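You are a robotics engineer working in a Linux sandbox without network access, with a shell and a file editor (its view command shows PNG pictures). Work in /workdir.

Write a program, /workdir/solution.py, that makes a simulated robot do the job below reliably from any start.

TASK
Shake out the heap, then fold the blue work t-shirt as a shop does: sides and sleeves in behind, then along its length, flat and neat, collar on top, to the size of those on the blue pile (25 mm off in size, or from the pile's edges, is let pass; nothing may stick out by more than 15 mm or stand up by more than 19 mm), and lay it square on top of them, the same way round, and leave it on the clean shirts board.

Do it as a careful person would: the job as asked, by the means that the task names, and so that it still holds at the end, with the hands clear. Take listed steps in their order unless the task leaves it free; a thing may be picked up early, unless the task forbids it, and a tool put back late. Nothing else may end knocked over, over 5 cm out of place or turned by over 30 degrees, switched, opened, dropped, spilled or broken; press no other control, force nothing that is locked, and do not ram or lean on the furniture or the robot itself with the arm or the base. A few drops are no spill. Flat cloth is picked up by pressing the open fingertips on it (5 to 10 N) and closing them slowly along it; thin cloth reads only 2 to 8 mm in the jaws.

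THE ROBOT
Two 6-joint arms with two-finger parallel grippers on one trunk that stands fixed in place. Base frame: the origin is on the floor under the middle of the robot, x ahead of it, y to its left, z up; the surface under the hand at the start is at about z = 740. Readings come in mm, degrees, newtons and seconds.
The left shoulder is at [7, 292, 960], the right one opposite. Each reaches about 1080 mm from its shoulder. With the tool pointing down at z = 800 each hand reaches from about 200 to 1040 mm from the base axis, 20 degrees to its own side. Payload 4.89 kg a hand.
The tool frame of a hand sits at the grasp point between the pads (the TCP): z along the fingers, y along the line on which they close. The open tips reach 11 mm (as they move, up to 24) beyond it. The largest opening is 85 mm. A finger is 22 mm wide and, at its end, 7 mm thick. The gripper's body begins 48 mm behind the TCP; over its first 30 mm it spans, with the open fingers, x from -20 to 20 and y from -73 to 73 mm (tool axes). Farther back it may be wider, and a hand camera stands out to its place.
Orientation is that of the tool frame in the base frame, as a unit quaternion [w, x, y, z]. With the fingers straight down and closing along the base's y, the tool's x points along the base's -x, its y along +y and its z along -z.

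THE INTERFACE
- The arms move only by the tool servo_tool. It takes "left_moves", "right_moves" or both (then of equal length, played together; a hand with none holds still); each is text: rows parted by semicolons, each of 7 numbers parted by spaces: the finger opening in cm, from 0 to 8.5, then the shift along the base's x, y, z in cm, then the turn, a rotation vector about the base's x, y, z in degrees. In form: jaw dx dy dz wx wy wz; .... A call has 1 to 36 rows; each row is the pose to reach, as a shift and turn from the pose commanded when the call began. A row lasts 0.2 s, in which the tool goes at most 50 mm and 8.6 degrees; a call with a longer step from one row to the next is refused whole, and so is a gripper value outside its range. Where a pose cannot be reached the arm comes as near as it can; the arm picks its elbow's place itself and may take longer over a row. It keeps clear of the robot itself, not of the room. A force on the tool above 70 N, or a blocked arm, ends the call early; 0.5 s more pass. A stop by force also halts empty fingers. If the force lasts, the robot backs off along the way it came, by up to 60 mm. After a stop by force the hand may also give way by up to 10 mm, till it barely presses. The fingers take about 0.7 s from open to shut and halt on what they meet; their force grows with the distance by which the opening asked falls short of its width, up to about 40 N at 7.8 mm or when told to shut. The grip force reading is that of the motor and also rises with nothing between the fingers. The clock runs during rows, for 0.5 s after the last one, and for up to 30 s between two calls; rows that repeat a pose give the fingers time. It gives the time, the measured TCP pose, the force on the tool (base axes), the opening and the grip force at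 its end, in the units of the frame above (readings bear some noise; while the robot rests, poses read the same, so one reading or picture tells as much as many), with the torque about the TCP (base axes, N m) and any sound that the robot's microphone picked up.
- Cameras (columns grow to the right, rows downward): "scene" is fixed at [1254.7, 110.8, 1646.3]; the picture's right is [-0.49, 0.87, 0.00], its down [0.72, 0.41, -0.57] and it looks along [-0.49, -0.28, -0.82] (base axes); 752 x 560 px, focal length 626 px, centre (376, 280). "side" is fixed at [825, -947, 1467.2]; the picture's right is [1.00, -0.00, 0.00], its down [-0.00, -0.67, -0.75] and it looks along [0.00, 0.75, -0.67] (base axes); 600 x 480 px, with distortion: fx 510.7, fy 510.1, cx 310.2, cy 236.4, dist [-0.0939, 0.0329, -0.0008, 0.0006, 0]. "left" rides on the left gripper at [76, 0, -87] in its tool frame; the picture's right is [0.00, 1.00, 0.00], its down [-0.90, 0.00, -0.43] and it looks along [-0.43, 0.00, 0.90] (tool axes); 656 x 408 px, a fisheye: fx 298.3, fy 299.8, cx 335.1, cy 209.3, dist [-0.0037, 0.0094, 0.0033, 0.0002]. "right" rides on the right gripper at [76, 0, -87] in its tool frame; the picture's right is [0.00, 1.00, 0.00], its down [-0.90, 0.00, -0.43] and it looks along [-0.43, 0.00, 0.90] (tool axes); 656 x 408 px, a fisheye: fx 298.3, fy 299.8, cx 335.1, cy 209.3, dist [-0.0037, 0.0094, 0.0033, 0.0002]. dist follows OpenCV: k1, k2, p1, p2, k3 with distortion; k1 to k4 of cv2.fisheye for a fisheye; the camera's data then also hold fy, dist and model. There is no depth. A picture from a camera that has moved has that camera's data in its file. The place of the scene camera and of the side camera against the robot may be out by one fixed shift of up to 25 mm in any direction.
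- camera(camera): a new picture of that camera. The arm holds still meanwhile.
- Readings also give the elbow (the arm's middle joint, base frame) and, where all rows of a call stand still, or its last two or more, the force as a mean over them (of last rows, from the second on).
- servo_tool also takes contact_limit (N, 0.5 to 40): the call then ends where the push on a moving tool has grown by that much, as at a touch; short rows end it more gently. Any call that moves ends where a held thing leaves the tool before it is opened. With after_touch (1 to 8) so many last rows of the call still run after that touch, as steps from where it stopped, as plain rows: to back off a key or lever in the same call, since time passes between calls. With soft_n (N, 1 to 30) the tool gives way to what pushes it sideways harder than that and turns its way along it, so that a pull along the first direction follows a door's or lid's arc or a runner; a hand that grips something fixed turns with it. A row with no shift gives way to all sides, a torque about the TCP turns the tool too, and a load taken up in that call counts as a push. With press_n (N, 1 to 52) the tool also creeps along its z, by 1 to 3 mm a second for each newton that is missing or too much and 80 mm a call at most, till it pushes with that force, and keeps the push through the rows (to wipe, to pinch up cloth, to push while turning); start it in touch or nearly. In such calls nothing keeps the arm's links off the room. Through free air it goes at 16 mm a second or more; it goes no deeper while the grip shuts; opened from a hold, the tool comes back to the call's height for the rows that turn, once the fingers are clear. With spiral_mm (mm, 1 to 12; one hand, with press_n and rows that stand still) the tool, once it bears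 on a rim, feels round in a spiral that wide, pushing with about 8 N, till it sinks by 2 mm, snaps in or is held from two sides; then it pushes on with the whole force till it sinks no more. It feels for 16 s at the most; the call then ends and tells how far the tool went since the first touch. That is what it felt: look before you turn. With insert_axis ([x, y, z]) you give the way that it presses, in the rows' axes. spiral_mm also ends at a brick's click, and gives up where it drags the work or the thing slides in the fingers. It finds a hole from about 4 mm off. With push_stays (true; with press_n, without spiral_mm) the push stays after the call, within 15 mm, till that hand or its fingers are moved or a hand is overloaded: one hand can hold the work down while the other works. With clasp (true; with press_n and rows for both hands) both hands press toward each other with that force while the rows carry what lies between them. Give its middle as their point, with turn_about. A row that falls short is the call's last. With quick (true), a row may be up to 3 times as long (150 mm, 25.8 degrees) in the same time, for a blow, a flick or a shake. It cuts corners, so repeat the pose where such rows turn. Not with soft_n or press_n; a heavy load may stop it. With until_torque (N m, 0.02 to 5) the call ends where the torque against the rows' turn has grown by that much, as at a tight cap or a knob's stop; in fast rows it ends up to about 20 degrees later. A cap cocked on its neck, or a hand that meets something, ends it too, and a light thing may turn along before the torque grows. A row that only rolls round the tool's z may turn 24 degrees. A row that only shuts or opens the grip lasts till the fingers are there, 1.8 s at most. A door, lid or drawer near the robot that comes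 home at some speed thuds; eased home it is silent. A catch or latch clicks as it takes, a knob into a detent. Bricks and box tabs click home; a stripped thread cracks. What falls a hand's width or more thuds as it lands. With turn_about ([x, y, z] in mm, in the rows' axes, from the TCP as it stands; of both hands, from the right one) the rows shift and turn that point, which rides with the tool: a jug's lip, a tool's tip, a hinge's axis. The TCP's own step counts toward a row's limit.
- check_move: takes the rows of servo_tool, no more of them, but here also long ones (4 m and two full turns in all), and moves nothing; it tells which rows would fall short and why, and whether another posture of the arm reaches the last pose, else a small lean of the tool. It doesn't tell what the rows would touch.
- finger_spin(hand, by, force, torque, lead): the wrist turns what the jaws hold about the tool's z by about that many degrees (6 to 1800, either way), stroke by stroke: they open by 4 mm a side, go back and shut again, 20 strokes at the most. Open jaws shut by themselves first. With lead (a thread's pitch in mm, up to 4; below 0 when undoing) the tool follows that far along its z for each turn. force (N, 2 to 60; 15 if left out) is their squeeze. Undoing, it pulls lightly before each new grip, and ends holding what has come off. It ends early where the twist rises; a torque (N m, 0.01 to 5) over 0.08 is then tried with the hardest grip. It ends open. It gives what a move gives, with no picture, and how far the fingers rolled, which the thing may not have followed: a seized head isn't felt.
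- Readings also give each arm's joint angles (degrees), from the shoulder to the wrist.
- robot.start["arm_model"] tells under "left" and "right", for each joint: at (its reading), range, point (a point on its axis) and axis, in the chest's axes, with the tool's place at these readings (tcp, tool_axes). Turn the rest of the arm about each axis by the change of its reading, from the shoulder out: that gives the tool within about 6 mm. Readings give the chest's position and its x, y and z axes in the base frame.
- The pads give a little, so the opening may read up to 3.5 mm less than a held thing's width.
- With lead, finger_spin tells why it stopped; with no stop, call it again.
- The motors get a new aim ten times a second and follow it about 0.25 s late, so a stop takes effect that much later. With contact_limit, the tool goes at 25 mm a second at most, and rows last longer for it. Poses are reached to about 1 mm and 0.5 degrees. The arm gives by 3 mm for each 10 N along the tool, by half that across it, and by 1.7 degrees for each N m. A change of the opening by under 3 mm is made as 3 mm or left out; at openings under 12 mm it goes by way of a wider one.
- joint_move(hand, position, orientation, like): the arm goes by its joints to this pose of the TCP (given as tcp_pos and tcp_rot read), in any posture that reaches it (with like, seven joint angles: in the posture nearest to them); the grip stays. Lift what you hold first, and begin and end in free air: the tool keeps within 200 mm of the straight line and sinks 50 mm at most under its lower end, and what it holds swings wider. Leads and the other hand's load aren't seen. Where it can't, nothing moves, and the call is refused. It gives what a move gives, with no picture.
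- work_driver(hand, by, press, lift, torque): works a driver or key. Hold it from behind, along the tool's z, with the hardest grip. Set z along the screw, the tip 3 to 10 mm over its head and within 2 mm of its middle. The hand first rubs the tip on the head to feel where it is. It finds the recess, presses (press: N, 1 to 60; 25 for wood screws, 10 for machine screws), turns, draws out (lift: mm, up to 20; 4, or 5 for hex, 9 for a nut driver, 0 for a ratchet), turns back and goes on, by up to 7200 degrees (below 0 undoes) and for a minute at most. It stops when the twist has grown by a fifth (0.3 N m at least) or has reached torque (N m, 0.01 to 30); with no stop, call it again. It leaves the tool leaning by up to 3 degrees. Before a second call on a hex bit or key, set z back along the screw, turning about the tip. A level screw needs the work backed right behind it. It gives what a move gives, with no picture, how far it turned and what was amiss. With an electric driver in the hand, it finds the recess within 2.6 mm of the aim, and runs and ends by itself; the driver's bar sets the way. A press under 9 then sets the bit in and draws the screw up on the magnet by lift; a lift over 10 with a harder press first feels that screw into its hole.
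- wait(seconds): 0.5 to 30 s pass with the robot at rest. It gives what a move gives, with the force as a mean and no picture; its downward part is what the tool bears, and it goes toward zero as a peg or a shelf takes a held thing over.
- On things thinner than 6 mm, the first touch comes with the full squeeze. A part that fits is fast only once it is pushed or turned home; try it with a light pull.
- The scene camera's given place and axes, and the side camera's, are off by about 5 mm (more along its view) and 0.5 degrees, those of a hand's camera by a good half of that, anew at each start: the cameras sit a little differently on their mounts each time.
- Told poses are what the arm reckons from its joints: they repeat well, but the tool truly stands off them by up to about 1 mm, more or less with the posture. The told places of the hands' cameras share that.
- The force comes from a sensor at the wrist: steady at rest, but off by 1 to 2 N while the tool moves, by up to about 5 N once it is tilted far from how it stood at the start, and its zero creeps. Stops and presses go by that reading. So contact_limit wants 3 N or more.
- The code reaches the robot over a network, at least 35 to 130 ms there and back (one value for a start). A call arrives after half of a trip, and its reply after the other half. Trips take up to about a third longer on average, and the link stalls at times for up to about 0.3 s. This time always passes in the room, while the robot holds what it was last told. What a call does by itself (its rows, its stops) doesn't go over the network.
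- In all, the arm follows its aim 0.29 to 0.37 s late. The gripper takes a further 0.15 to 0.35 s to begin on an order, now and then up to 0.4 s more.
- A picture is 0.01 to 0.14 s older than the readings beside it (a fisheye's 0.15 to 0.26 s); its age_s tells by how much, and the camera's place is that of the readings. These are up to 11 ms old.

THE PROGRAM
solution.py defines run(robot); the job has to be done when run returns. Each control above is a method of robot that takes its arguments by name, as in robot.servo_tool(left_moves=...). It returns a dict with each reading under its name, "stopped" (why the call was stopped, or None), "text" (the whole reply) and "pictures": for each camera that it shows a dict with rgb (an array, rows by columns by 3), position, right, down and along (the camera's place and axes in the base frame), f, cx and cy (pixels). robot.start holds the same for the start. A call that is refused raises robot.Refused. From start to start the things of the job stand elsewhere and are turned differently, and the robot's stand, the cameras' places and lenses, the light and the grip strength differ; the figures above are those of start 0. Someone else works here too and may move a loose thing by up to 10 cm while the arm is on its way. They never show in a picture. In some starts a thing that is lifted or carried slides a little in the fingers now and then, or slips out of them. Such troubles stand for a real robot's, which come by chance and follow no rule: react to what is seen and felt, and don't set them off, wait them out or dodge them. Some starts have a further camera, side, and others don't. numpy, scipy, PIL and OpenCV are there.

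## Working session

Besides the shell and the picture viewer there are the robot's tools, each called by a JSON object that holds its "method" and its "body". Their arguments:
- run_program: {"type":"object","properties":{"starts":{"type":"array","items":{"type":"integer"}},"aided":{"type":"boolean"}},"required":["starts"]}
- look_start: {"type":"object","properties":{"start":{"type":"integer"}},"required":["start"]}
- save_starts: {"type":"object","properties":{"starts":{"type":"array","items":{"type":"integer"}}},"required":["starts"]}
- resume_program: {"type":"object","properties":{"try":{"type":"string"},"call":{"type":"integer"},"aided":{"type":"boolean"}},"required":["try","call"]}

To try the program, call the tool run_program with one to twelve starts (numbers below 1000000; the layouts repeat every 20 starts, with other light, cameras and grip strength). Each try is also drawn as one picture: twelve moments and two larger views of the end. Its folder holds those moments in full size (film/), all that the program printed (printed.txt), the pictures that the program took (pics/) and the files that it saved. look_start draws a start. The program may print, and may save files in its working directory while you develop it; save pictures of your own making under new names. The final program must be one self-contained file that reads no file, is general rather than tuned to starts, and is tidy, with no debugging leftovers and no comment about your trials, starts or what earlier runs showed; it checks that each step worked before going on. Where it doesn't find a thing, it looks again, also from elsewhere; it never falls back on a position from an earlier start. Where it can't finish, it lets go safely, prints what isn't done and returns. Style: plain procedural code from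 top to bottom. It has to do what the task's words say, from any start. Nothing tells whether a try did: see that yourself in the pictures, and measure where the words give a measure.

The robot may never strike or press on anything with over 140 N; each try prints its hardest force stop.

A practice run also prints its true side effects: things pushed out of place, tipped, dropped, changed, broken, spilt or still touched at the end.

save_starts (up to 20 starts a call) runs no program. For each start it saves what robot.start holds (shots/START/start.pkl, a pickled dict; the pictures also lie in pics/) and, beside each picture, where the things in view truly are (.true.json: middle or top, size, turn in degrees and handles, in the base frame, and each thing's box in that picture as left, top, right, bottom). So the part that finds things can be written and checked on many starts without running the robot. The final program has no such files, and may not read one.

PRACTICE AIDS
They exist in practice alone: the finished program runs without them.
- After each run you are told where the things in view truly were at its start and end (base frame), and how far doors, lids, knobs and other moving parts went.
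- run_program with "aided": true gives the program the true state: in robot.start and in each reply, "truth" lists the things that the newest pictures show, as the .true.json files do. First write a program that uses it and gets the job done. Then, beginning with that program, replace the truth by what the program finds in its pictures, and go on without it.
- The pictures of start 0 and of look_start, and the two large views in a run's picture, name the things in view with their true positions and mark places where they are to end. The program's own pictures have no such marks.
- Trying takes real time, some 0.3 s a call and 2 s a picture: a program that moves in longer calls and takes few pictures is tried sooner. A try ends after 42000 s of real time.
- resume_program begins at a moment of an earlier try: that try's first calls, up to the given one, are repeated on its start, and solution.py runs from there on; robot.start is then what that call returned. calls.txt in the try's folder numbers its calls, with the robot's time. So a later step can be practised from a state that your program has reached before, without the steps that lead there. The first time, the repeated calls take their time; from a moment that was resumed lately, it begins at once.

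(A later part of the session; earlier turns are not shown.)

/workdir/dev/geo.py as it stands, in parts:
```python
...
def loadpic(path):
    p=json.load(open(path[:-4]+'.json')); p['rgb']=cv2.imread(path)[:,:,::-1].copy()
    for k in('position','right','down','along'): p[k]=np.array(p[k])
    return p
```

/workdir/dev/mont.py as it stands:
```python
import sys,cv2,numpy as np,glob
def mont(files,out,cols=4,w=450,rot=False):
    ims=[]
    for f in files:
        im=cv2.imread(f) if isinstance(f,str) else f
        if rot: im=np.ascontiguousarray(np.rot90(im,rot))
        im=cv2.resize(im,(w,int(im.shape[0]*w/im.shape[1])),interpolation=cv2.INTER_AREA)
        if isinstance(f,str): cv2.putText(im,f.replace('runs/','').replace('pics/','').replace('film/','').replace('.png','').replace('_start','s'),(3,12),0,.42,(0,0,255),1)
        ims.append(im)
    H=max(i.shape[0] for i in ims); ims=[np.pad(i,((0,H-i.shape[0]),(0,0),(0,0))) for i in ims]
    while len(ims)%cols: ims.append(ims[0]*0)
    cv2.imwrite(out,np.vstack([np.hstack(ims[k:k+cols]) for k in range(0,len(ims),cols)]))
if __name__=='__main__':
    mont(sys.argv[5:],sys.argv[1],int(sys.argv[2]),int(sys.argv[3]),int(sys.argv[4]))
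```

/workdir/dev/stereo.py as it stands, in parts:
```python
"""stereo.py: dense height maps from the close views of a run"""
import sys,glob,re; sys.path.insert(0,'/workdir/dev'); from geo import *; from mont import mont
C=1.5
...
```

View /workdir/v/a.png

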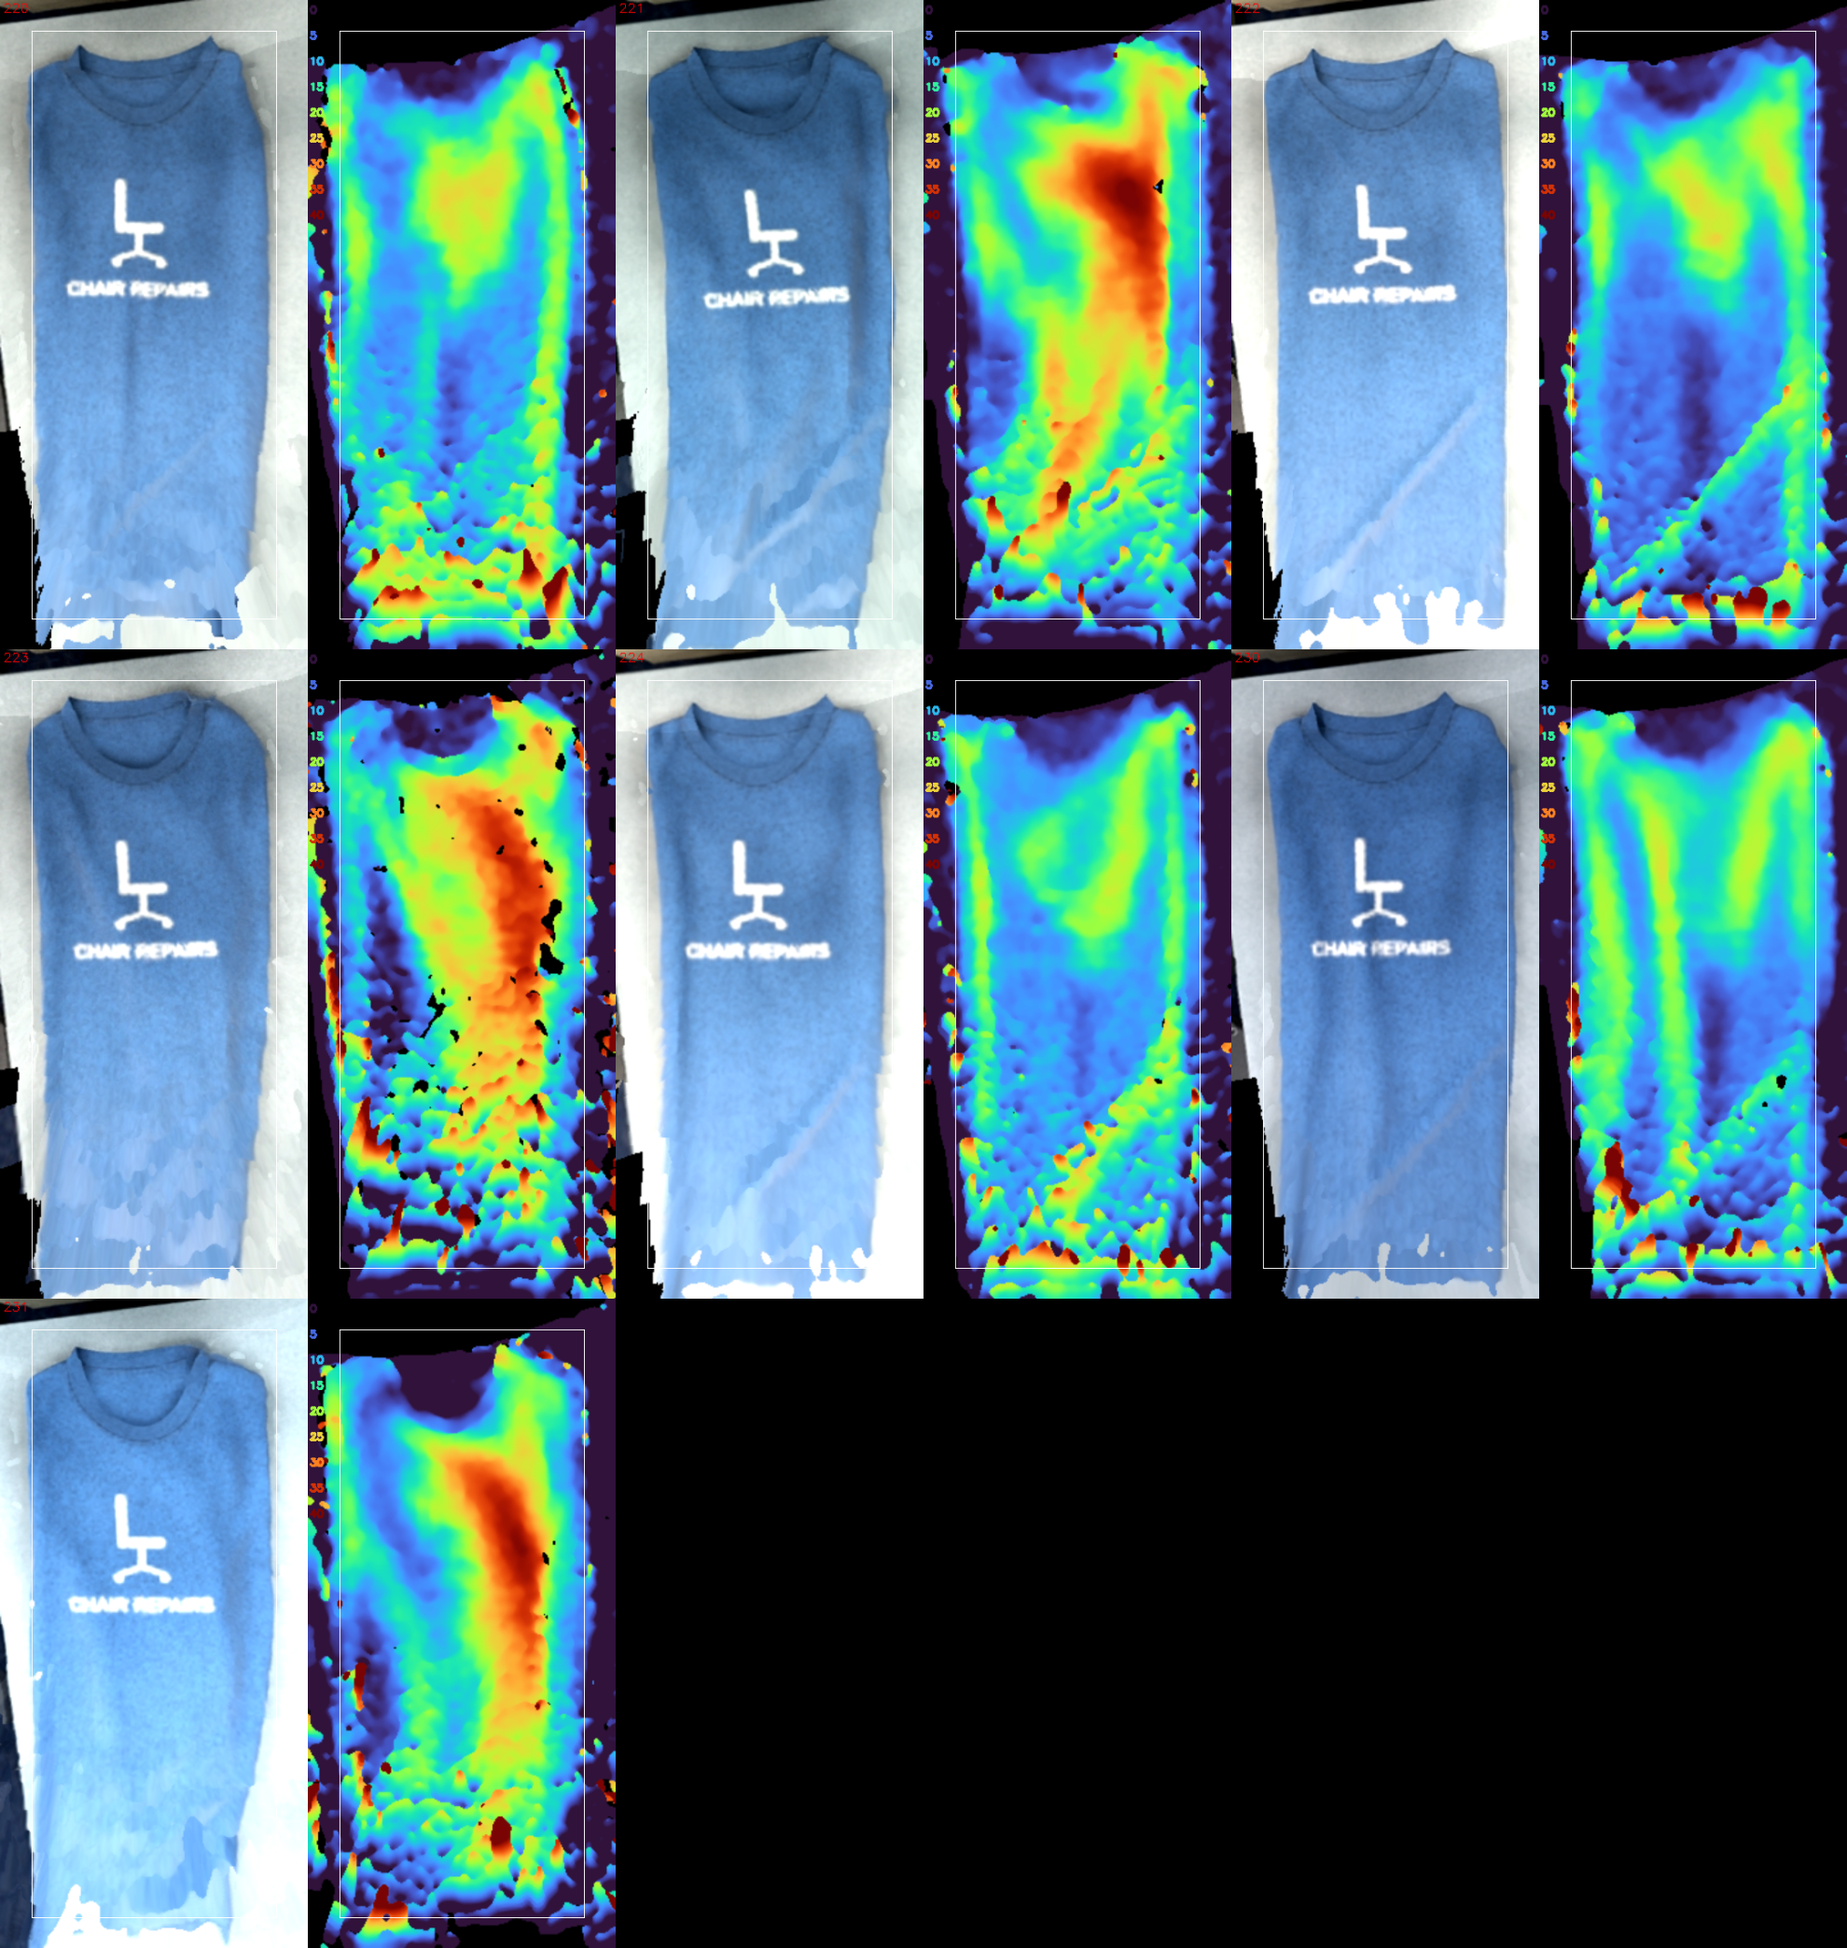

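```bash
cd /workdir; for s in 220 222 224 230 221 223 231; do echo "== $s"; grep -B6 -A9 'g span' runs/013_start$s/log.txt | grep -v 'photo\|collar \[' | uniq | cut -c1-200; grep -A3 'fold_sides>move' runs/013_start$s/log.txt | tail -4 | grep -v photo| cut -c1-200; done
```

```text
== 220
         T [[651,-114,742],[1057,-103,749],[885,439,747],[581,414,668],[867,555,742]] 0.84 764.0
      hem corner [ 642. -115.] [ 640. -112.] hem 0 side 93 from collar 714 flaw 7
      g span 616
106 [ 8720s t=228.9] fold_sides>pinch>move {'quick': True} l:[722,518,3,-88,0,0] F[-0.4,-0.1,0.1] w36.4 g0 r:[747,-94,3,90,0,0] F[-0.5,0.4,0.5] w36.0 g0
107 [ 8879s t=237.4] fold_sides>pinch>work_jaws {'press_n': 7} l:[723,518,2,-88,0,0] F[0.3,-0.3,6.1] w4.8 g5 r:[747,-94,2,90,1,0] F[-2.0,0.2,6.7] w2.4 g41
108 [ 8929s t=239.6] fold_sides>pinch  l:[723,518,3,-88,0,0] F[0.4,-0.6,1.4] w3.2 g41 r:[747,-94,3,90,0,0] F[-0.3,0.7,1.4] w2.4 g41
109 [ 9006s t=244.1] fold_sides>move  l:[726,678,529,-96,6,2] F[0.0,-0.5,-1.1] w3.2 g41 r:[606,68,529,83,6,6] F[-1.0,2.5,-0.1] w2.4 g41
         T [[593,58,1186],[629,61,944],[751,555,795],[684,591,1069],[737,707,1137]] 0.12 1284.0
         T [[593,58,1186],[627,62,944],[746,556,795],[683,591,1070],[736,707,1137]] 0.12 1284.0
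112 [ 9112s t=250.1] fold_sides>move  l:[666,686,16,-97,45,-5] F[1.9,-0.1,-0.5] w2.8 g41 r:[605,68,16,83,45,-5] F[-0.6,0.6,2.2] w2.0 g41
112 [ 9112s t=250.1] fold_sides>move  l:[666,686,16,-97,45,-5] F[1.9,-0.1,-0.5] w2.8 g41 r:[605,68,16,83,45,-5] F[-0.6,0.6,2.2] w2.0 g41
113 [ 9134s t=252.2] fold_sides>let_go  l:[634,689,48,-97,45,-5] F[1.6,0.1,-0.5] w23.9 g0 r:[573,73,47,83,45,-5] F[-0.4,-0.1,1.9] w23.9 g0
114 [ 9138s t=254.4] measure_strip>see_shirt>move {'quick': True} l:[608,580,440,0,20,0] F[0.5,0.3,-0.3] w85.3 g0 r:[608,190,441,0,20,0] F[-0.5,0.5,0.7] w85.3 g0
== 222
         T [[644,-120,742],[1055,-109,747],[898,429,746],[575,408,679],[879,552,742]] 0.84 764.0
      hem corner [ 645. -122.] [ 641. -121.] hem 2 side 88 from collar 729 flaw 1
      g span 619
 62 [ 6067s t=135.2] fold_sides>pinch>move {'quick': True} l:[740,516,3,-87,0,0] F[-0.1,-0.2,0.5] w36.0 g0 r:[750,-100,3,92,0,0] F[0.7,0.1,0.1] w36.0 g0
 63 [ 6343s t=143.6] fold_sides>pinch>work_jaws {'press_n': 7} l:[740,516,3,-87,0,0] F[1.3,0.0,6.0] w6.1 g5 r:[750,-99,2,92,0,0] F[0.5,0.2,7.3] w5.4 g4
 64 [ 6423s t=146.1] fold_sides>pinch  l:[739,516,4,-87,0,0] F[0.7,-0.4,1.1] w3.1 g36 r:[750,-99,3,92,0,0] F[0.1,0.2,2.2] w3.1 g36
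 65 [ 6554s t=150.7] fold_sides>move  l:[735,679,529,-97,7,2] F[-0.1,-0.6,-1.3] w3.1 g37 r:[614,69,530,83,7,7] F[1.0,0.5,-1.7] w2.7 g37
         T [[602,50,1179],[627,53,918],[744,570,790],[701,591,1063],[748,703,1145]] 0.1 1286.0
         T [[601,50,1179],[620,54,918],[740,572,790],[701,591,1063],[747,703,1144]] 0.1 1286.0
 68 [ 6710s t=156.9] fold_sides>move  l:[673,687,17,-97,45,-5] F[0.5,0.3,-2.9] w3.1 g36 r:[613,69,17,83,45,-6] F[1.0,1.9,0.1] w2.7 g37
 68 [ 6710s t=156.9] fold_sides>move  l:[673,687,17,-97,45,-5] F[0.5,0.3,-2.9] w3.1 g36 r:[613,69,17,83,45,-6] F[1.0,1.9,0.1] w2.7 g37
 69 [ 6742s t=159.1] fold_sides>let_go  l:[642,691,48,-97,45,-5] F[0.5,0.7,-3.0] w24.1 g0 r:[581,72,47,83,45,-5] F[0.3,1.9,-0.7] w24.1 g0
 70 [ 6747s t=161.5] measure_strip>see_shirt>move {'quick': True} l:[615,580,440,0,20,0] F[0.1,0.0,-1.7] w85.3 g0 r:[615,190,441,0,20,0] F[0.4,0.8,-0.5] w85.3 g0
== 224
         T [[650,-128,745],[1054,-97,747],[891,436,749],[578,401,666],[861,552,742]] 0.84 770.0
      hem corner [ 655. -130.] [ 654. -130.] hem 4 side 94 from collar 724 flaw 2
      g span 622
 62 [ 5703s t=120.9] fold_sides>pinch>move {'quick': True} l:[724,513,3,-88,0,0] F[0.2,0.6,0.2] w35.6 g0 r:[772,-104,3,94,0,0] F[-1.0,0.1,0.9] w36.0 g0
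 63 [ 5865s t=125.8] fold_sides>pinch>work_jaws {'press_n': 7} l:[725,514,2,-87,0,0] F[-1.3,-0.4,8.3] w3.2 g45 r:[772,-104,3,94,0,0] F[-1.7,-0.3,8.1] w2.8 g44
 64 [ 5921s t=127.5] fold_sides>pinch  l:[725,514,3,-88,0,0] F[0.1,0.4,2.9] w3.2 g44 r:[771,-104,4,94,0,0] F[-0.2,-0.2,1.5] w2.8 g45
 65 [ 6042s t=132.3] fold_sides>move  l:[722,674,529,-97,5,2] F[-0.1,-0.4,-0.8] w3.2 g45 r:[573,66,529,83,3,3] F[-1.1,0.5,-0.9] w2.8 g44
         T [[559,55,1159],[575,52,941],[735,549,800],[686,596,1059],[736,697,1145]] 0.11 1281.0
         T [[559,55,1159],[573,52,941],[732,550,800],[686,596,1059],[735,697,1145]] 0.11 1281.0
 68 [ 6249s t=139.3] fold_sides>move  l:[670,681,17,-97,45,-6] F[0.2,0.2,0.2] w3.2 g45 r:[619,61,15,83,45,-5] F[-2.6,1.6,1.9] w2.4 g45
 68 [ 6249s t=139.3] fold_sides>move  l:[670,681,17,-97,45,-6] F[0.2,0.2,0.2] w3.2 g45 r:[619,61,15,83,45,-5] F[-2.6,1.6,1.9] w2.4 g45
 69 [ 6293s t=141.2] fold_sides>let_go  l:[638,685,48,-97,45,-6] F[0.0,0.1,-0.5] w24.0 g0 r:[587,64,47,83,45,-5] F[-1.4,1.0,1.8] w23.6 g0
 70 [ 6298s t=143.6] measure_strip>see_shirt>move {'quick': True} l:[610,581,440,0,20,0] F[-0.9,0.6,0.0] w85.2 g0 r:[610,190,440,0,20,0] F[-1.6,0.5,0.5] w85.2 g0
== 230
         T [[643,-116,742],[1055,-106,748],[898,430,747],[577,406,682],[881,551,742]] 0.84 765.0
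      hem corner [ 648. -120.] [ 648. -114.] hem -1 side 90 from collar 720 flaw 4
      g span 612
 62 [ 6137s t=135.1] fold_sides>pinch>move {'quick': True} l:[745,511,3,-86,0,0] F[-0.4,-0.5,0.0] w35.6 g0 r:[758,-98,3,89,0,0] F[0.9,0.3,1.2] w36.0 g0
 63 [ 6292s t=139.7] fold_sides>pinch>work_jaws {'press_n': 7} l:[746,511,2,-86,0,0] F[1.1,0.0,7.7] w3.6 g32 r:[758,-98,3,89,0,0] F[1.2,1.6,5.8] w3.2 g34
 64 [ 6354s t=141.7] fold_sides>pinch  l:[745,511,3,-86,0,0] F[1.2,-0.5,2.5] w3.2 g32 r:[758,-98,3,89,0,0] F[0.4,1.4,1.5] w3.2 g34
 65 [ 6460s t=146.3] fold_sides>move  l:[733,678,529,-97,7,3] F[-0.3,-1.7,-1.4] w3.2 g32 r:[613,68,529,83,7,6] F[0.4,0.3,-0.6] w2.8 g34
         T [[600,51,1172],[610,60,925],[747,573,801],[679,593,1066],[745,706,1152]] 0.12 1285.0
         T [[599,51,1172],[611,61,925],[743,574,801],[678,593,1066],[744,706,1152]] 0.11 1285.0
 68 [ 6621s t=152.8] fold_sides>move  l:[677,685,16,-97,45,-5] F[0.6,-1.6,0.0] w3.2 g32 r:[616,67,16,83,45,-5] F[0.2,0.1,1.3] w2.8 g34
 68 [ 6621s t=152.8] fold_sides>move  l:[677,685,16,-97,45,-5] F[0.6,-1.6,0.0] w3.2 g32 r:[616,67,16,83,45,-5] F[0.2,0.1,1.3] w2.8 g34
 69 [ 6656s t=155.0] fold_sides>let_go  l:[645,689,47,-97,45,-5] F[0.9,-1.1,0.1] w24.4 g0 r:[585,71,48,83,45,-5] F[-0.4,-0.7,0.6] w24.0 g0
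 70 [ 6661s t=157.4] measure_strip>see_shirt>move {'quick': True} l:[617,580,441,0,20,0] F[0.5,-0.3,0.2] w85.2 g0 r:[618,190,440,0,20,0] F[0.7,-0.4,0.4] w84.8 g0
== 221
         T [[627,-124,755],[1100,-105,752],[890,409,746],[580,409,656],[858,543,742]] 0.85 777.0
      hem corner [ 630. -128.] [ 627. -122.] hem 0 side 94 from collar 720 flaw 4
      g span 623
 93 [ 8132s t=196.2] fold_sides>pinch>move {'quick': True} l:[717,516,2,-91,0,0] F[0.1,0.2,1.0] w35.5 g1 r:[733,-104,2,90,0,0] F[0.2,0.6,-0.2] w36.3 g0
 94 [ 8338s t=205.3] fold_sides>pinch>work_jaws {'press_n': 7} l:[718,516,3,-91,0,0] F[0.5,-1.1,6.9] w5.9 g3 r:[733,-105,2,90,0,0] F[0.7,1.4,6.7] w2.3 g23
 95 [ 8383s t=207.7] fold_sides>pinch  l:[718,516,3,-91,0,0] F[0.1,0.2,1.6] w3.1 g26 r:[733,-104,2,90,0,0] F[0.2,0.2,1.9] w2.3 g23
 96 [ 8459s t=212.2] fold_sides>move  l:[731,679,529,-97,6,2] F[-0.3,-0.6,-0.3] w3.1 g26 r:[610,65,528,83,6,6] F[0.3,1.8,-0.5] w2.3 g24
         T [[603,68,1171],[618,124,900],[747,585,784],[691,598,1064],[748,715,1143]] 0.14 1280.0
         T [[602,68,1171],[615,124,900],[743,585,784],[690,598,1064],[747,715,1143]] 0.14 1280.0
 99 [ 8570s t=218.3] fold_sides>move  l:[668,687,16,-97,45,-5] F[0.4,-2.5,3.5] w3.1 g25 r:[607,66,17,83,45,-5] F[1.6,1.5,0.8] w2.3 g23
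 99 [ 8570s t=218.3] fold_sides>move  l:[668,687,16,-97,45,-5] F[0.4,-2.5,3.5] w3.1 g25 r:[607,66,17,83,45,-5] F[1.6,1.5,0.8] w2.3 g23
100 [ 8590s t=220.3] fold_sides>let_go  l:[636,690,48,-97,45,-5] F[0.6,-1.7,3.9] w24.2 g0 r:[575,70,48,83,45,-6] F[1.7,0.8,0.0] w24.6 g0
101 [ 8593s t=222.6] measure_strip>see_shirt>move {'quick': True} l:[610,580,440,0,20,0] F[0.0,-0.2,1.9] w85.0 g0 r:[610,190,440,0,20,0] F[0.6,2.2,-0.7] w85.0 g0
== 223
         T [[630,-113,742],[1049,-101,747],[889,435,747],[576,414,672],[871,558,742]] 0.85 763.0
      hem corner [ 630. -112.] [ 628. -114.] hem 2 side 88 from collar 724 flaw 2
      g span 611
 62 [ 6088s t=133.7] fold_sides>pinch>move {'quick': True} l:[735,515,3,-87,0,0] F[0.5,0.3,1.2] w36.5 g0 r:[738,-93,2,92,0,0] F[0.0,0.1,0.8] w36.9 g0
 63 [ 6357s t=142.0] fold_sides>pinch>work_jaws {'press_n': 7} l:[735,516,3,-87,0,0] F[0.5,-2.8,6.8] w5.7 g6 r:[738,-93,3,92,0,0] F[0.7,0.3,7.0] w2.3 g33
 64 [ 6404s t=143.7] fold_sides>pinch  l:[735,516,4,-87,0,0] F[0.5,-1.0,2.1] w5.3 g4 r:[738,-92,3,92,0,0] F[0.1,0.2,2.1] w2.3 g33
 65 [ 6511s t=148.2] fold_sides>move  l:[724,672,529,-97,5,2] F[0.0,-1.0,-1.0] w3.4 g33 r:[604,62,529,83,6,5] F[0.1,1.6,-0.2] w2.3 g33
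         T [[596,77,1160],[613,131,915],[745,576,796],[663,588,1064],[743,707,1152]] 0.15 1285.0
         T [[596,77,1160],[611,131,915],[741,576,795],[662,588,1064],[742,706,1151]] 0.15 1285.0
 68 [ 6656s t=154.1] fold_sides>move  l:[669,679,17,-97,45,-5] F[-0.9,-2.2,0.1] w3.0 g33 r:[608,62,16,83,45,-5] F[2.0,3.0,1.3] w2.3 g33
 68 [ 6656s t=154.1] fold_sides>move  l:[669,679,17,-97,45,-5] F[-0.9,-2.2,0.1] w3.0 g33 r:[608,62,16,83,45,-5] F[2.0,3.0,1.3] w2.3 g33
 69 [ 6687s t=156.0] fold_sides>let_go  l:[637,683,48,-97,45,-5] F[-1.0,-1.0,0.3] w24.3 g0 r:[577,66,48,83,45,-6] F[1.7,1.8,1.7] w24.3 g0
 70 [ 6691s t=158.3] measure_strip>see_shirt>move {'quick': True} l:[610,580,440,0,20,0] F[-1.2,-0.7,-0.1] w84.7 g0 r:[610,190,441,0,20,0] F[0.8,2.0,0.3] w85.1 g0
== 231
         T [[649,-137,745],[1062,-107,756],[898,422,746],[581,394,659],[854,548,742]] 0.85 767.0
      hem corner [ 645. -135.] [ 644. -128.] hem 4 side 94 from collar 716 flaw 6
      g span 613
 62 [ 6074s t=130.6] fold_sides>pinch>move {'quick': True} l:[711,505,2,-86,0,0] F[0.2,0.2,0.5] w36.3 g0 r:[744,-104,2,93,0,0] F[0.4,-0.1,0.8] w36.0 g0
 63 [ 6199s t=134.6] fold_sides>pinch>work_jaws {'press_n': 7} l:[712,505,2,-87,0,0] F[-1.1,-0.5,6.9] w3.6 g34 r:[744,-104,2,93,0,0] F[-0.2,1.4,7.7] w2.0 g35
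 64 [ 6257s t=136.2] fold_sides>pinch  l:[712,505,2,-87,0,0] F[0.1,-0.5,1.4] w3.6 g35 r:[744,-104,3,93,0,0] F[0.7,0.4,2.8] w2.0 g35
 65 [ 6380s t=140.7] fold_sides>move  l:[718,677,529,-97,4,2] F[0.0,-1.0,-0.4] w3.6 g35 r:[628,62,529,83,8,7] F[0.6,0.8,-0.2] w2.0 g35
         T [[621,68,1158],[638,117,915],[744,569,789],[674,592,1070],[736,711,1142]] 0.15 1284.0
         T [[621,68,1158],[634,117,915],[741,569,789],[674,592,1070],[736,711,1142]] 0.15 1284.0
 68 [ 6536s t=146.7] fold_sides>move  l:[665,682,17,-97,45,-6] F[1.1,-1.9,3.4] w3.3 g35 r:[594,66,16,83,45,-5] F[2.0,-0.4,1.5] w2.0 g35
 68 [ 6536s t=146.7] fold_sides>move  l:[665,682,17,-97,45,-6] F[1.1,-1.9,3.4] w3.3 g35 r:[594,66,16,83,45,-5] F[2.0,-0.4,1.5] w2.0 g35
 69 [ 6577s t=148.7] fold_sides>let_go  l:[633,687,48,-97,45,-6] F[0.9,-1.7,3.0] w24.4 g0 r:[562,70,48,83,45,-5] F[2.0,-1.1,1.0] w24.1 g0
 70 [ 6583s t=151.0] measure_strip>see_shirt>move {'quick': True} l:[606,580,440,0,20,0] F[0.6,-0.1,1.5] w84.8 g0 r:[605,190,440,0,20,0] F[1.1,-0.1,0.9] w85.1 g0
```

```bash
cd /workdir; fs=""; for s in 220 222 224 230 221 223 231; do n=$(ls runs/013_start$s/pics/*_left.png | tail -6 | head -1 | xargs basename | cut -c1-3); for c in scene side; do f=$(ls runs/013_start$s/pics/*_$c.png | awk -F/ -v n=$n '{if (substr($4,1,3)+0<n+0) print}' | tail -1); fs="$fs $f"; done; done; echo $fs; python3 dev/mont.py v/a.png 4 490 0 $fs
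```

```text
runs/013_start220/pics/138_scene.png runs/013_start220/pics/139_side.png runs/013_start222/pics/086_scene.png runs/013_start222/pics/087_side.png runs/013_start224/pics/085_scene.png runs/013_start224/pics/086_side.png runs/013_start230/pics/086_scene.png runs/013_start230/pics/087_side.png runs/013_start221/pics/123_scene.png runs/013_start221/pics/124_side.png runs/013_start223/pics/086_scene.png runs/013_start223/pics/087_side.png runs/013_start231/pics/086_scene.png runs/013_start231/pics/087_side.png
```

View /workdir/v/a.png

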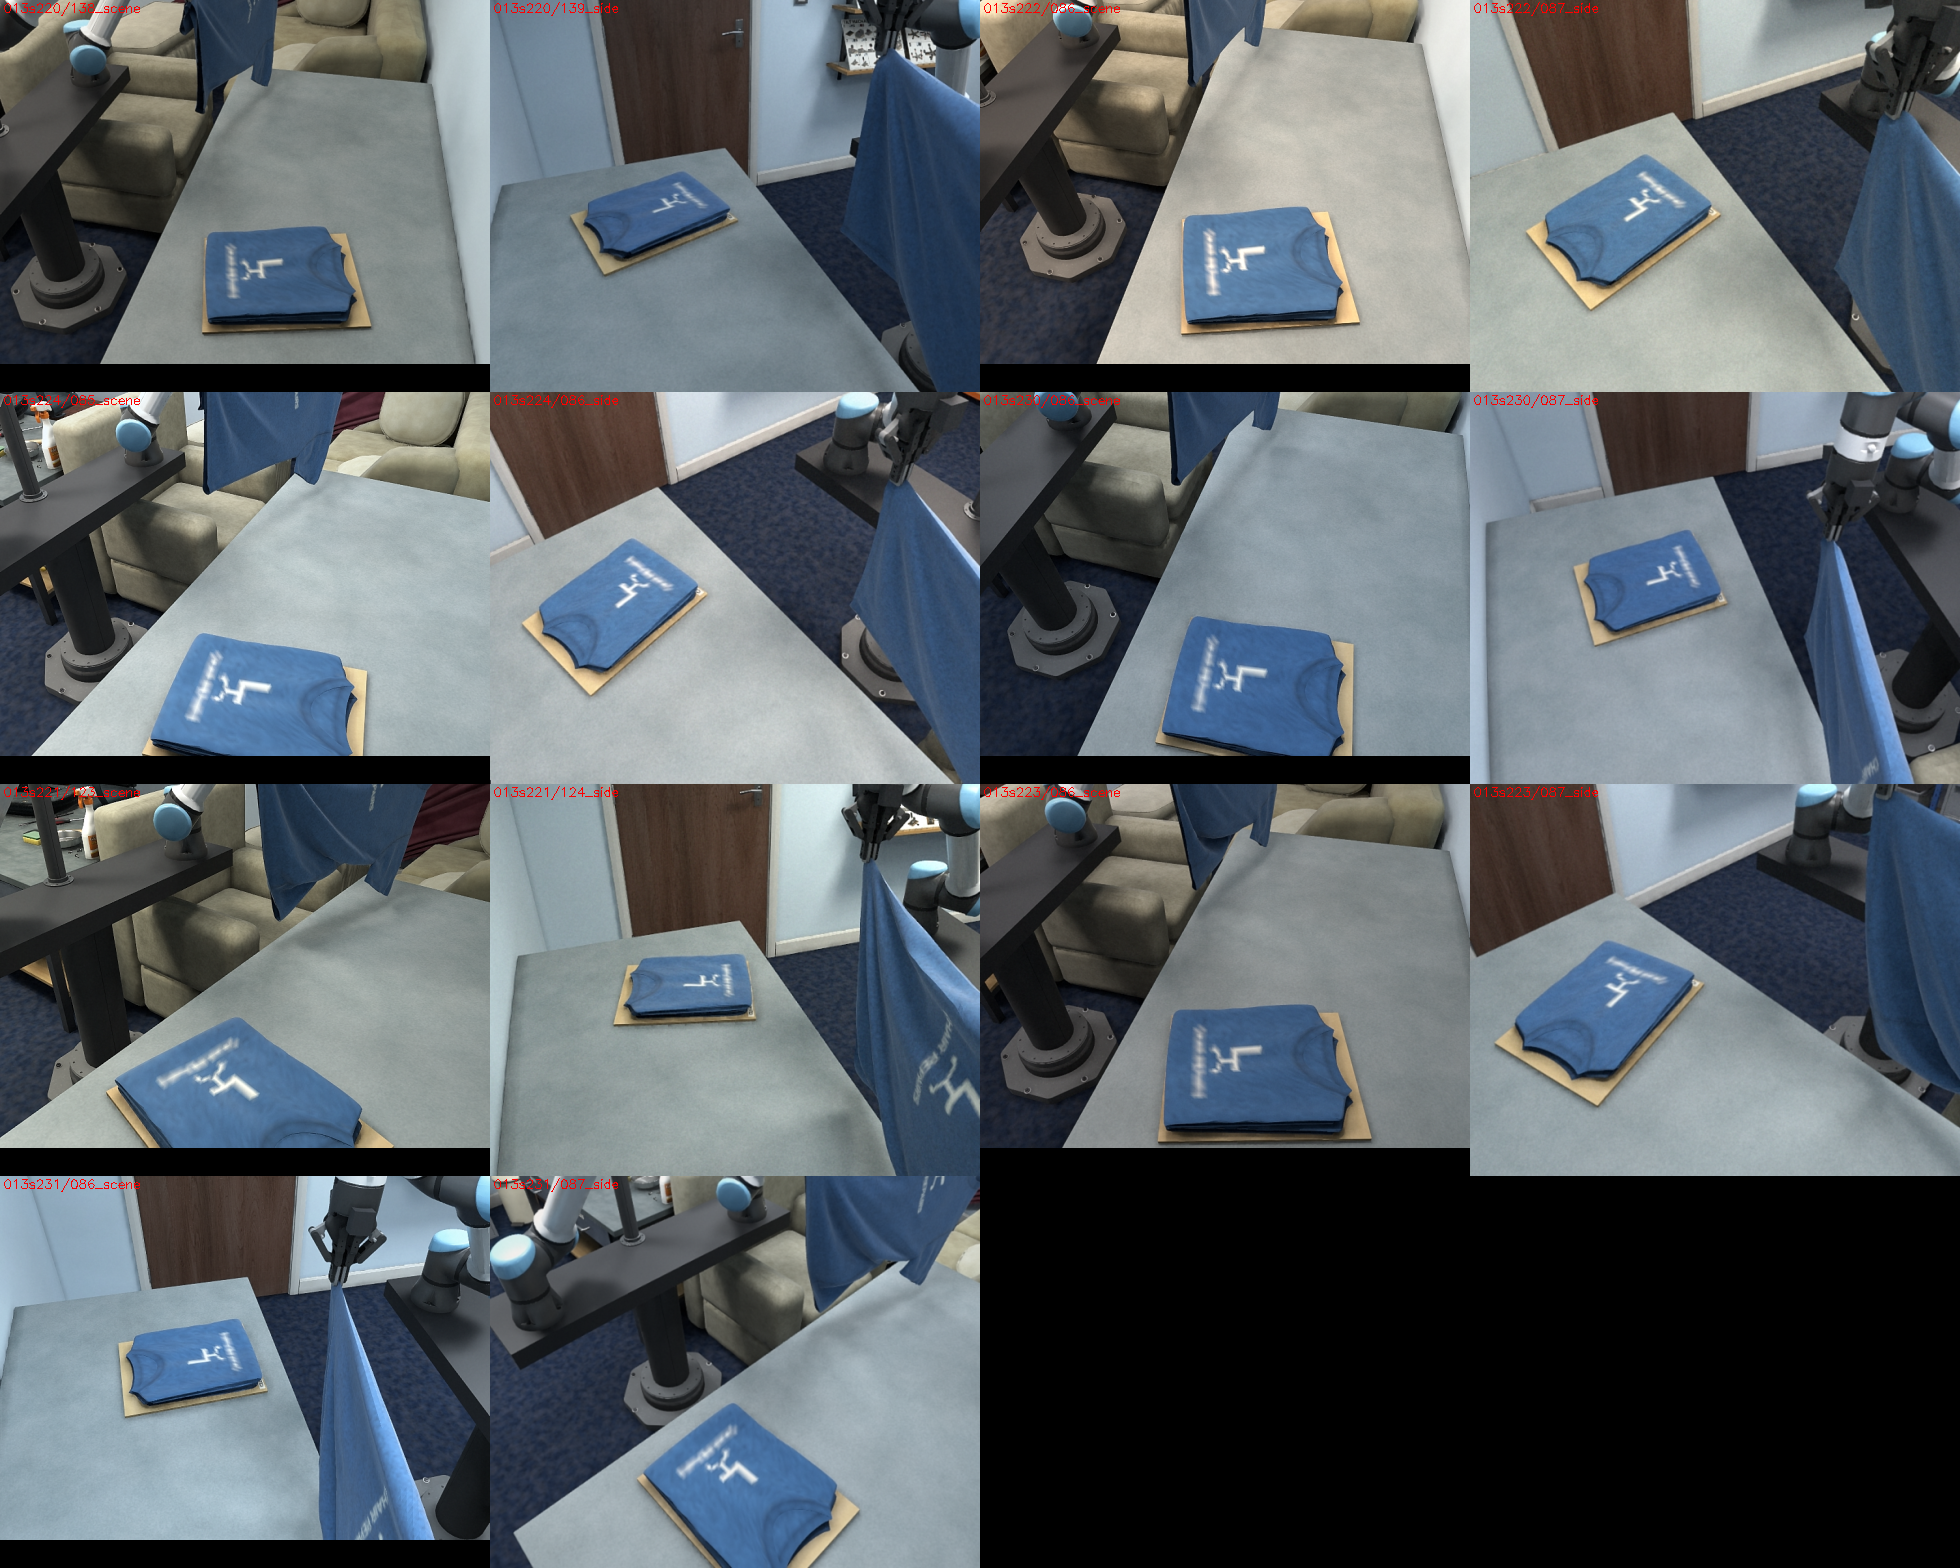

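```bash
cd /workdir; for f in runs/011_*/log.txt runs/010_*/log.txt runs/008_*/log.txt; do echo "== $f"; grep -A8 'fold_sides>pinch>move' $f | grep -v photo | uniq | cut -c1-210 | head -7; done 2>/dev/null | head -80
```

```text
== runs/011_start100/log.txt
 59 [ 4293s t=107.2] fold_sides>pinch>move {'quick': True} l:[836,556,3,-107,0,0] F[0.4,-0.1,0.5] w36.8 g0 r:[747,-18,3,90,0,0] F[0.3,0.2,0.3] w36.0 g0
 60 [ 4662s t=113.0] fold_sides>pinch>work_jaws {'press_n': 7} l:[836,556,3,-107,0,0] F[0.7,0.1,7.1] w3.8 g40 r:[748,-18,2,90,0,0] F[0.5,0.8,6.6] w2.4 g38
 61 [ 4842s t=116.9] fold_sides>move {'quick': True} l:[691,575,526,-90,0,0] F[0.7,-0.4,-0.6] w3.5 g40 r:[691,-8,526,90,10,7] F[-1.0,-0.3,-0.1] w2.4 g37
         T [[713,613,894],[665,599,1195],[657,54,1048],[723,79,795],[701,-33,1146]] 0.14 1282.0
         T [[712,613,894],[664,600,1196],[655,53,1048],[718,79,794],[699,-34,1146]] 0.14 1282.0
 64 [ 5157s t=123.7] fold_sides>move  l:[636,575,16,-90,45,0] F[-3.5,-0.8,-1.0] w3.5 g40 r:[635,-8,16,90,45,0] F[-1.0,-1.4,3.5] w2.1 g38
 65 [ 5220s t=125.6] fold_sides>let_go  l:[604,575,47,-90,45,0] F[-3.5,-0.9,-1.5] w23.4 g0 r:[603,-8,48,90,45,0] F[-1.1,-1.5,2.7] w24.1 g0
== runs/011_start103/log.txt
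 59 [ 4386s t=103.9] fold_sides>pinch>move {'quick': True} l:[892,547,4,-109,0,0] F[-0.1,0.4,1.2] w36.0 g0 r:[748,-2,2,88,0,0] F[0.0,-0.2,1.1] w36.4 g0
 60 [ 4911s t=113.2] fold_sides>pinch>work_jaws {'press_n': 7} l:[892,547,4,-109,0,0] F[-1.4,-0.5,6.8] w4.7 g7 r:[748,-2,2,88,0,0] F[1.2,0.9,7.0] w2.2 g45
 61 [ 5066s t=117.3] fold_sides>move {'quick': True} l:[690,563,525,-90,0,0] F[0.3,0.1,-0.6] w4.3 g6 r:[689,-8,526,90,9,6] F[-0.1,-0.1,0.3] w2.2 g44
         T [[712,611,911],[667,595,1168],[631,63,1052],[744,96,792],[696,-29,1132]] 0.17 1280.0
         T [[712,611,911],[667,595,1168],[631,62,1051],[741,97,792],[696,-30,1132]] 0.17 1280.0
 64 [ 5311s t=123.3] fold_sides>move  l:[632,563,16,-90,45,0] F[0.0,0.1,-0.6] w4.3 g6 r:[633,-8,17,90,45,0] F[0.0,-0.5,1.4] w2.2 g44
 65 [ 5361s t=125.2] fold_sides>let_go  l:[600,564,47,-90,45,0] F[0.3,0.7,-1.4] w24.5 g0 r:[600,-8,48,90,45,0] F[-0.1,-0.6,1.4] w24.1 g0
== runs/011_start104/log.txt
== runs/011_start109/log.txt
== runs/011_start112/log.txt
 59 [ 4483s t=108.7] fold_sides>pinch>move {'quick': True} l:[813,570,3,-104,0,0] F[0.3,-0.3,0.4] w35.9 g0 r:[734,-11,2,91,0,0] F[-0.8,-0.8,0.8] w35.5 g0
 60 [ 5005s t=118.7] fold_sides>pinch>work_jaws {'press_n': 7} l:[813,570,3,-104,0,0] F[0.4,0.5,6.4] w2.2 g18 r:[734,-10,2,91,0,0] F[-1.4,-0.5,6.1] w6.3 g2
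 61 [ 5160s t=122.7] fold_sides>move {'quick': True} l:[692,582,526,-90,0,0] F[0.7,-1.0,-0.8] w2.2 g18 r:[692,-9,526,90,10,6] F[0.2,0.5,0.5] w3.7 g20
         T [[636,546,886],[688,587,1182],[670,43,1051],[747,61,784],[699,-39,1133]] 0.17 1279.0
         T [[636,546,886],[688,587,1182],[669,43,1051],[739,62,783],[698,-39,1133]] 0.17 1279.0
 64 [ 5399s t=128.7] fold_sides>move  l:[634,582,17,-90,45,0] F[1.4,0.2,0.6] w2.2 g18 r:[634,-8,17,90,45,0] F[1.2,1.7,1.1] w3.3 g20
 65 [ 5465s t=130.6] fold_sides>let_go  l:[603,582,48,-90,45,0] F[0.8,1.0,-1.1] w24.4 g0 r:[602,-8,48,90,45,0] F[0.6,1.2,0.8] w24.4 g0
== runs/011_start113/log.txt
== runs/011_start114/log.txt
 59 [ 4871s t=114.9] fold_sides>pinch>move {'quick': True} l:[827,549,3,-109,0,0] F[1.1,-0.4,0.6] w36.5 g0 r:[748,-28,2,91,0,0] F[-0.8,0.1,0.8] w36.0 g0
 60 [ 5082s t=119.5] fold_sides>pinch>work_jaws {'press_n': 7} l:[827,549,3,-109,0,0] F[0.4,0.8,5.4] w3.5 g34 r:[748,-27,3,91,0,0] F[-0.3,-1.5,7.5] w1.9 g35
 61 [ 5233s t=123.4] fold_sides>move {'quick': True} l:[692,577,526,-90,0,0] F[0.7,-0.8,-1.2] w3.2 g34 r:[692,-8,526,90,9,6] F[-0.6,0.5,-0.3] w1.9 g34
         T [[706,609,886],[669,608,1202],[647,57,1045],[746,90,788],[695,-30,1133]] 0.16 1280.0
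         T [[709,609,886],[670,608,1202],[646,56,1045],[745,91,788],[696,-30,1133]] 0.16 1280.0
 64 [ 5456s t=129.2] fold_sides>move  l:[634,577,17,-90,45,0] F[1.8,2.8,-3.4] w3.2 g35 r:[634,-8,16,90,45,0] F[0.1,1.0,3.1] w1.9 g35
 65 [ 5513s t=131.2] fold_sides>let_go  l:[603,578,48,-90,45,0] F[2.1,2.5,-3.5] w24.3 g0 r:[602,-8,48,90,45,0] F[-0.1,0.7,2.7] w24.0 g0
== runs/011_start115/log.txt
 94 [ 7551s t=177.2] fold_sides>pinch>move {'quick': True} l:[754,632,3,-95,0,0] F[0.5,0.0,1.1] w36.4 g0 r:[718,10,3,88,0,0] F[-0.1,-0.8,0.3] w36.0 g0
 95 [ 7787s t=183.6] fold_sides>pinch>work_jaws {'press_n': 7} l:[755,632,3,-95,0,0] F[0.3,0.9,7.7] w3.2 g33 r:[719,10,3,88,0,0] F[-0.3,-0.1,7.8] w3.2 g33
 96 [ 7902s t=187.5] fold_sides>move {'quick': True} l:[684,617,526,-90,0,0] F[0.1,-0.7,-0.3] w3.2 g33 r:[684,-8,526,90,9,6] F[0.3,-0.2,-0.5] w3.2 g32
         T [[705,640,907],[688,628,1181],[667,78,1059],[734,106,786],[689,-30,1133]] 0.12 1279.0
         T [[706,640,907],[688,629,1181],[667,78,1059],[733,106,786],[689,-30,1133]] 0.12 1279.0
 99 [ 8066s t=193.4] fold_sides>move  l:[627,618,16,-90,45,0] F[1.6,-0.4,-0.2] w2.4 g33 r:[627,-8,16,90,45,0] F[1.6,-1.0,-1.1] w3.2 g32
100 [ 8112s t=195.4] fold_sides>let_go  l:[595,618,48,-90,45,0] F[1.0,-0.3,-0.8] w24.5 g0 r:[596,-8,48,90,45,0] F[1.4,-1.2,-1.5] w24.0 g0
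== runs/011_start116/log.txt
 81 [ 6521s t=155.2] fold_sides>pinch>move {'quick': True} l:[784,544,3,-106,0,0] F[0.0,-0.7,1.0] w36.3 g0 r:[727,-11,3,93,0,0] F[0.2,-0.5,0.4] w36.3 g0
 82 [ 6948s t=164.4] fold_sides>pinch>work_jaws {'press_n': 7} l:[784,544,2,-106,0,0] F[0.6,0.8,8.2] w6.4 g4 r:[728,-10,3,93,1,0] F[0.8,-0.5,6.9] w6.4 g4
 83 [ 7134s t=168.3] fold_sides>move {'quick': True} l:[690,552,526,-90,0,0] F[0.2,-0.6,-0.1] w2.4 g34 r:[689,-8,526,90,9,6] F[1.1,-0.1,-1.4] w3.3 g35
         T [[696,541,971],[675,539,1091],[662,11,1040],[760,101,810],[691,-44,1132]] 0.18 1280.0
         T [[693,542,971],[673,539,1091],[661,11,1040],[757,101,810],[690,-44,1132]] 0.18 1280.0
 86 [ 7439s t=174.5] fold_sides>move  l:[631,552,16,-90,45,0] F[1.0,-0.9,0.0] w2.4 g33 r:[633,-8,16,90,45,0] F[1.1,-1.2,0.3] w2.9 g35
 87 [ 7513s t=176.7] fold_sides>let_go  l:[600,552,48,-90,45,0] F[0.6,-0.5,-0.3] w24.4 g0 r:[601,-8,48,90,45,0] F[0.7,-1.2,0.3] w24.0 g0
== runs/011_start117/log.txt
== runs/011_start118/log.txt
== runs/011_start119/log.txt
== runs/010_start109/log.txt
== runs/010_start113/log.txt
== runs/010_start132/log.txt
== runs/008_start100/log.txt
== runs/008_start109/log.txt
== runs/008_start112/log.txt
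== runs/008_start114/log.txt
```

```bash
cd /workdir; cat > /tmp/s3.py <<'E'
import sys; sys.path.insert(0,'/workdir/dev'); from stereo import *
ims=[]
for s,g in ((220,(747,-94)),(222,(750,-99)),(224,(772,-104)),(230,(758,-98)),(221,(733,-104)),(223,(738,-92)),(231,(744,-104))):
    n=int(sorted(glob.glob(f'/workdir/runs/013_start{s}/pics/*_left.png'))[-6].split('/')[-1][:3])
    f=[f for f in sorted(glob.glob(f'/workdir/runs/013_start{s}/pics/*_right.png')) if int(f.split('/')[-1][:3])<n][-1]
    p=loadpic(f); im=top(p,744,580,1140,-200,300,.9); im=np.uint8(np.clip((im-20.)*1.6,0,255))[:,:,::-1].copy(); c=(int((300-g[1])/.9),int((1140-g[0])/.9)); cv2.rectangle(im,(c[0]-12,c[1]-20),(c[0]+12,c[1]+20),(0,0,255),1); cv2.putText(im,str(s),(5,20),0,.7,(0,0,255),2); ims.append(im)
mont(ims,'/workdir/v/a.png',4,490)
E
python3 /tmp/s3.py
```

```text
(no output)
```

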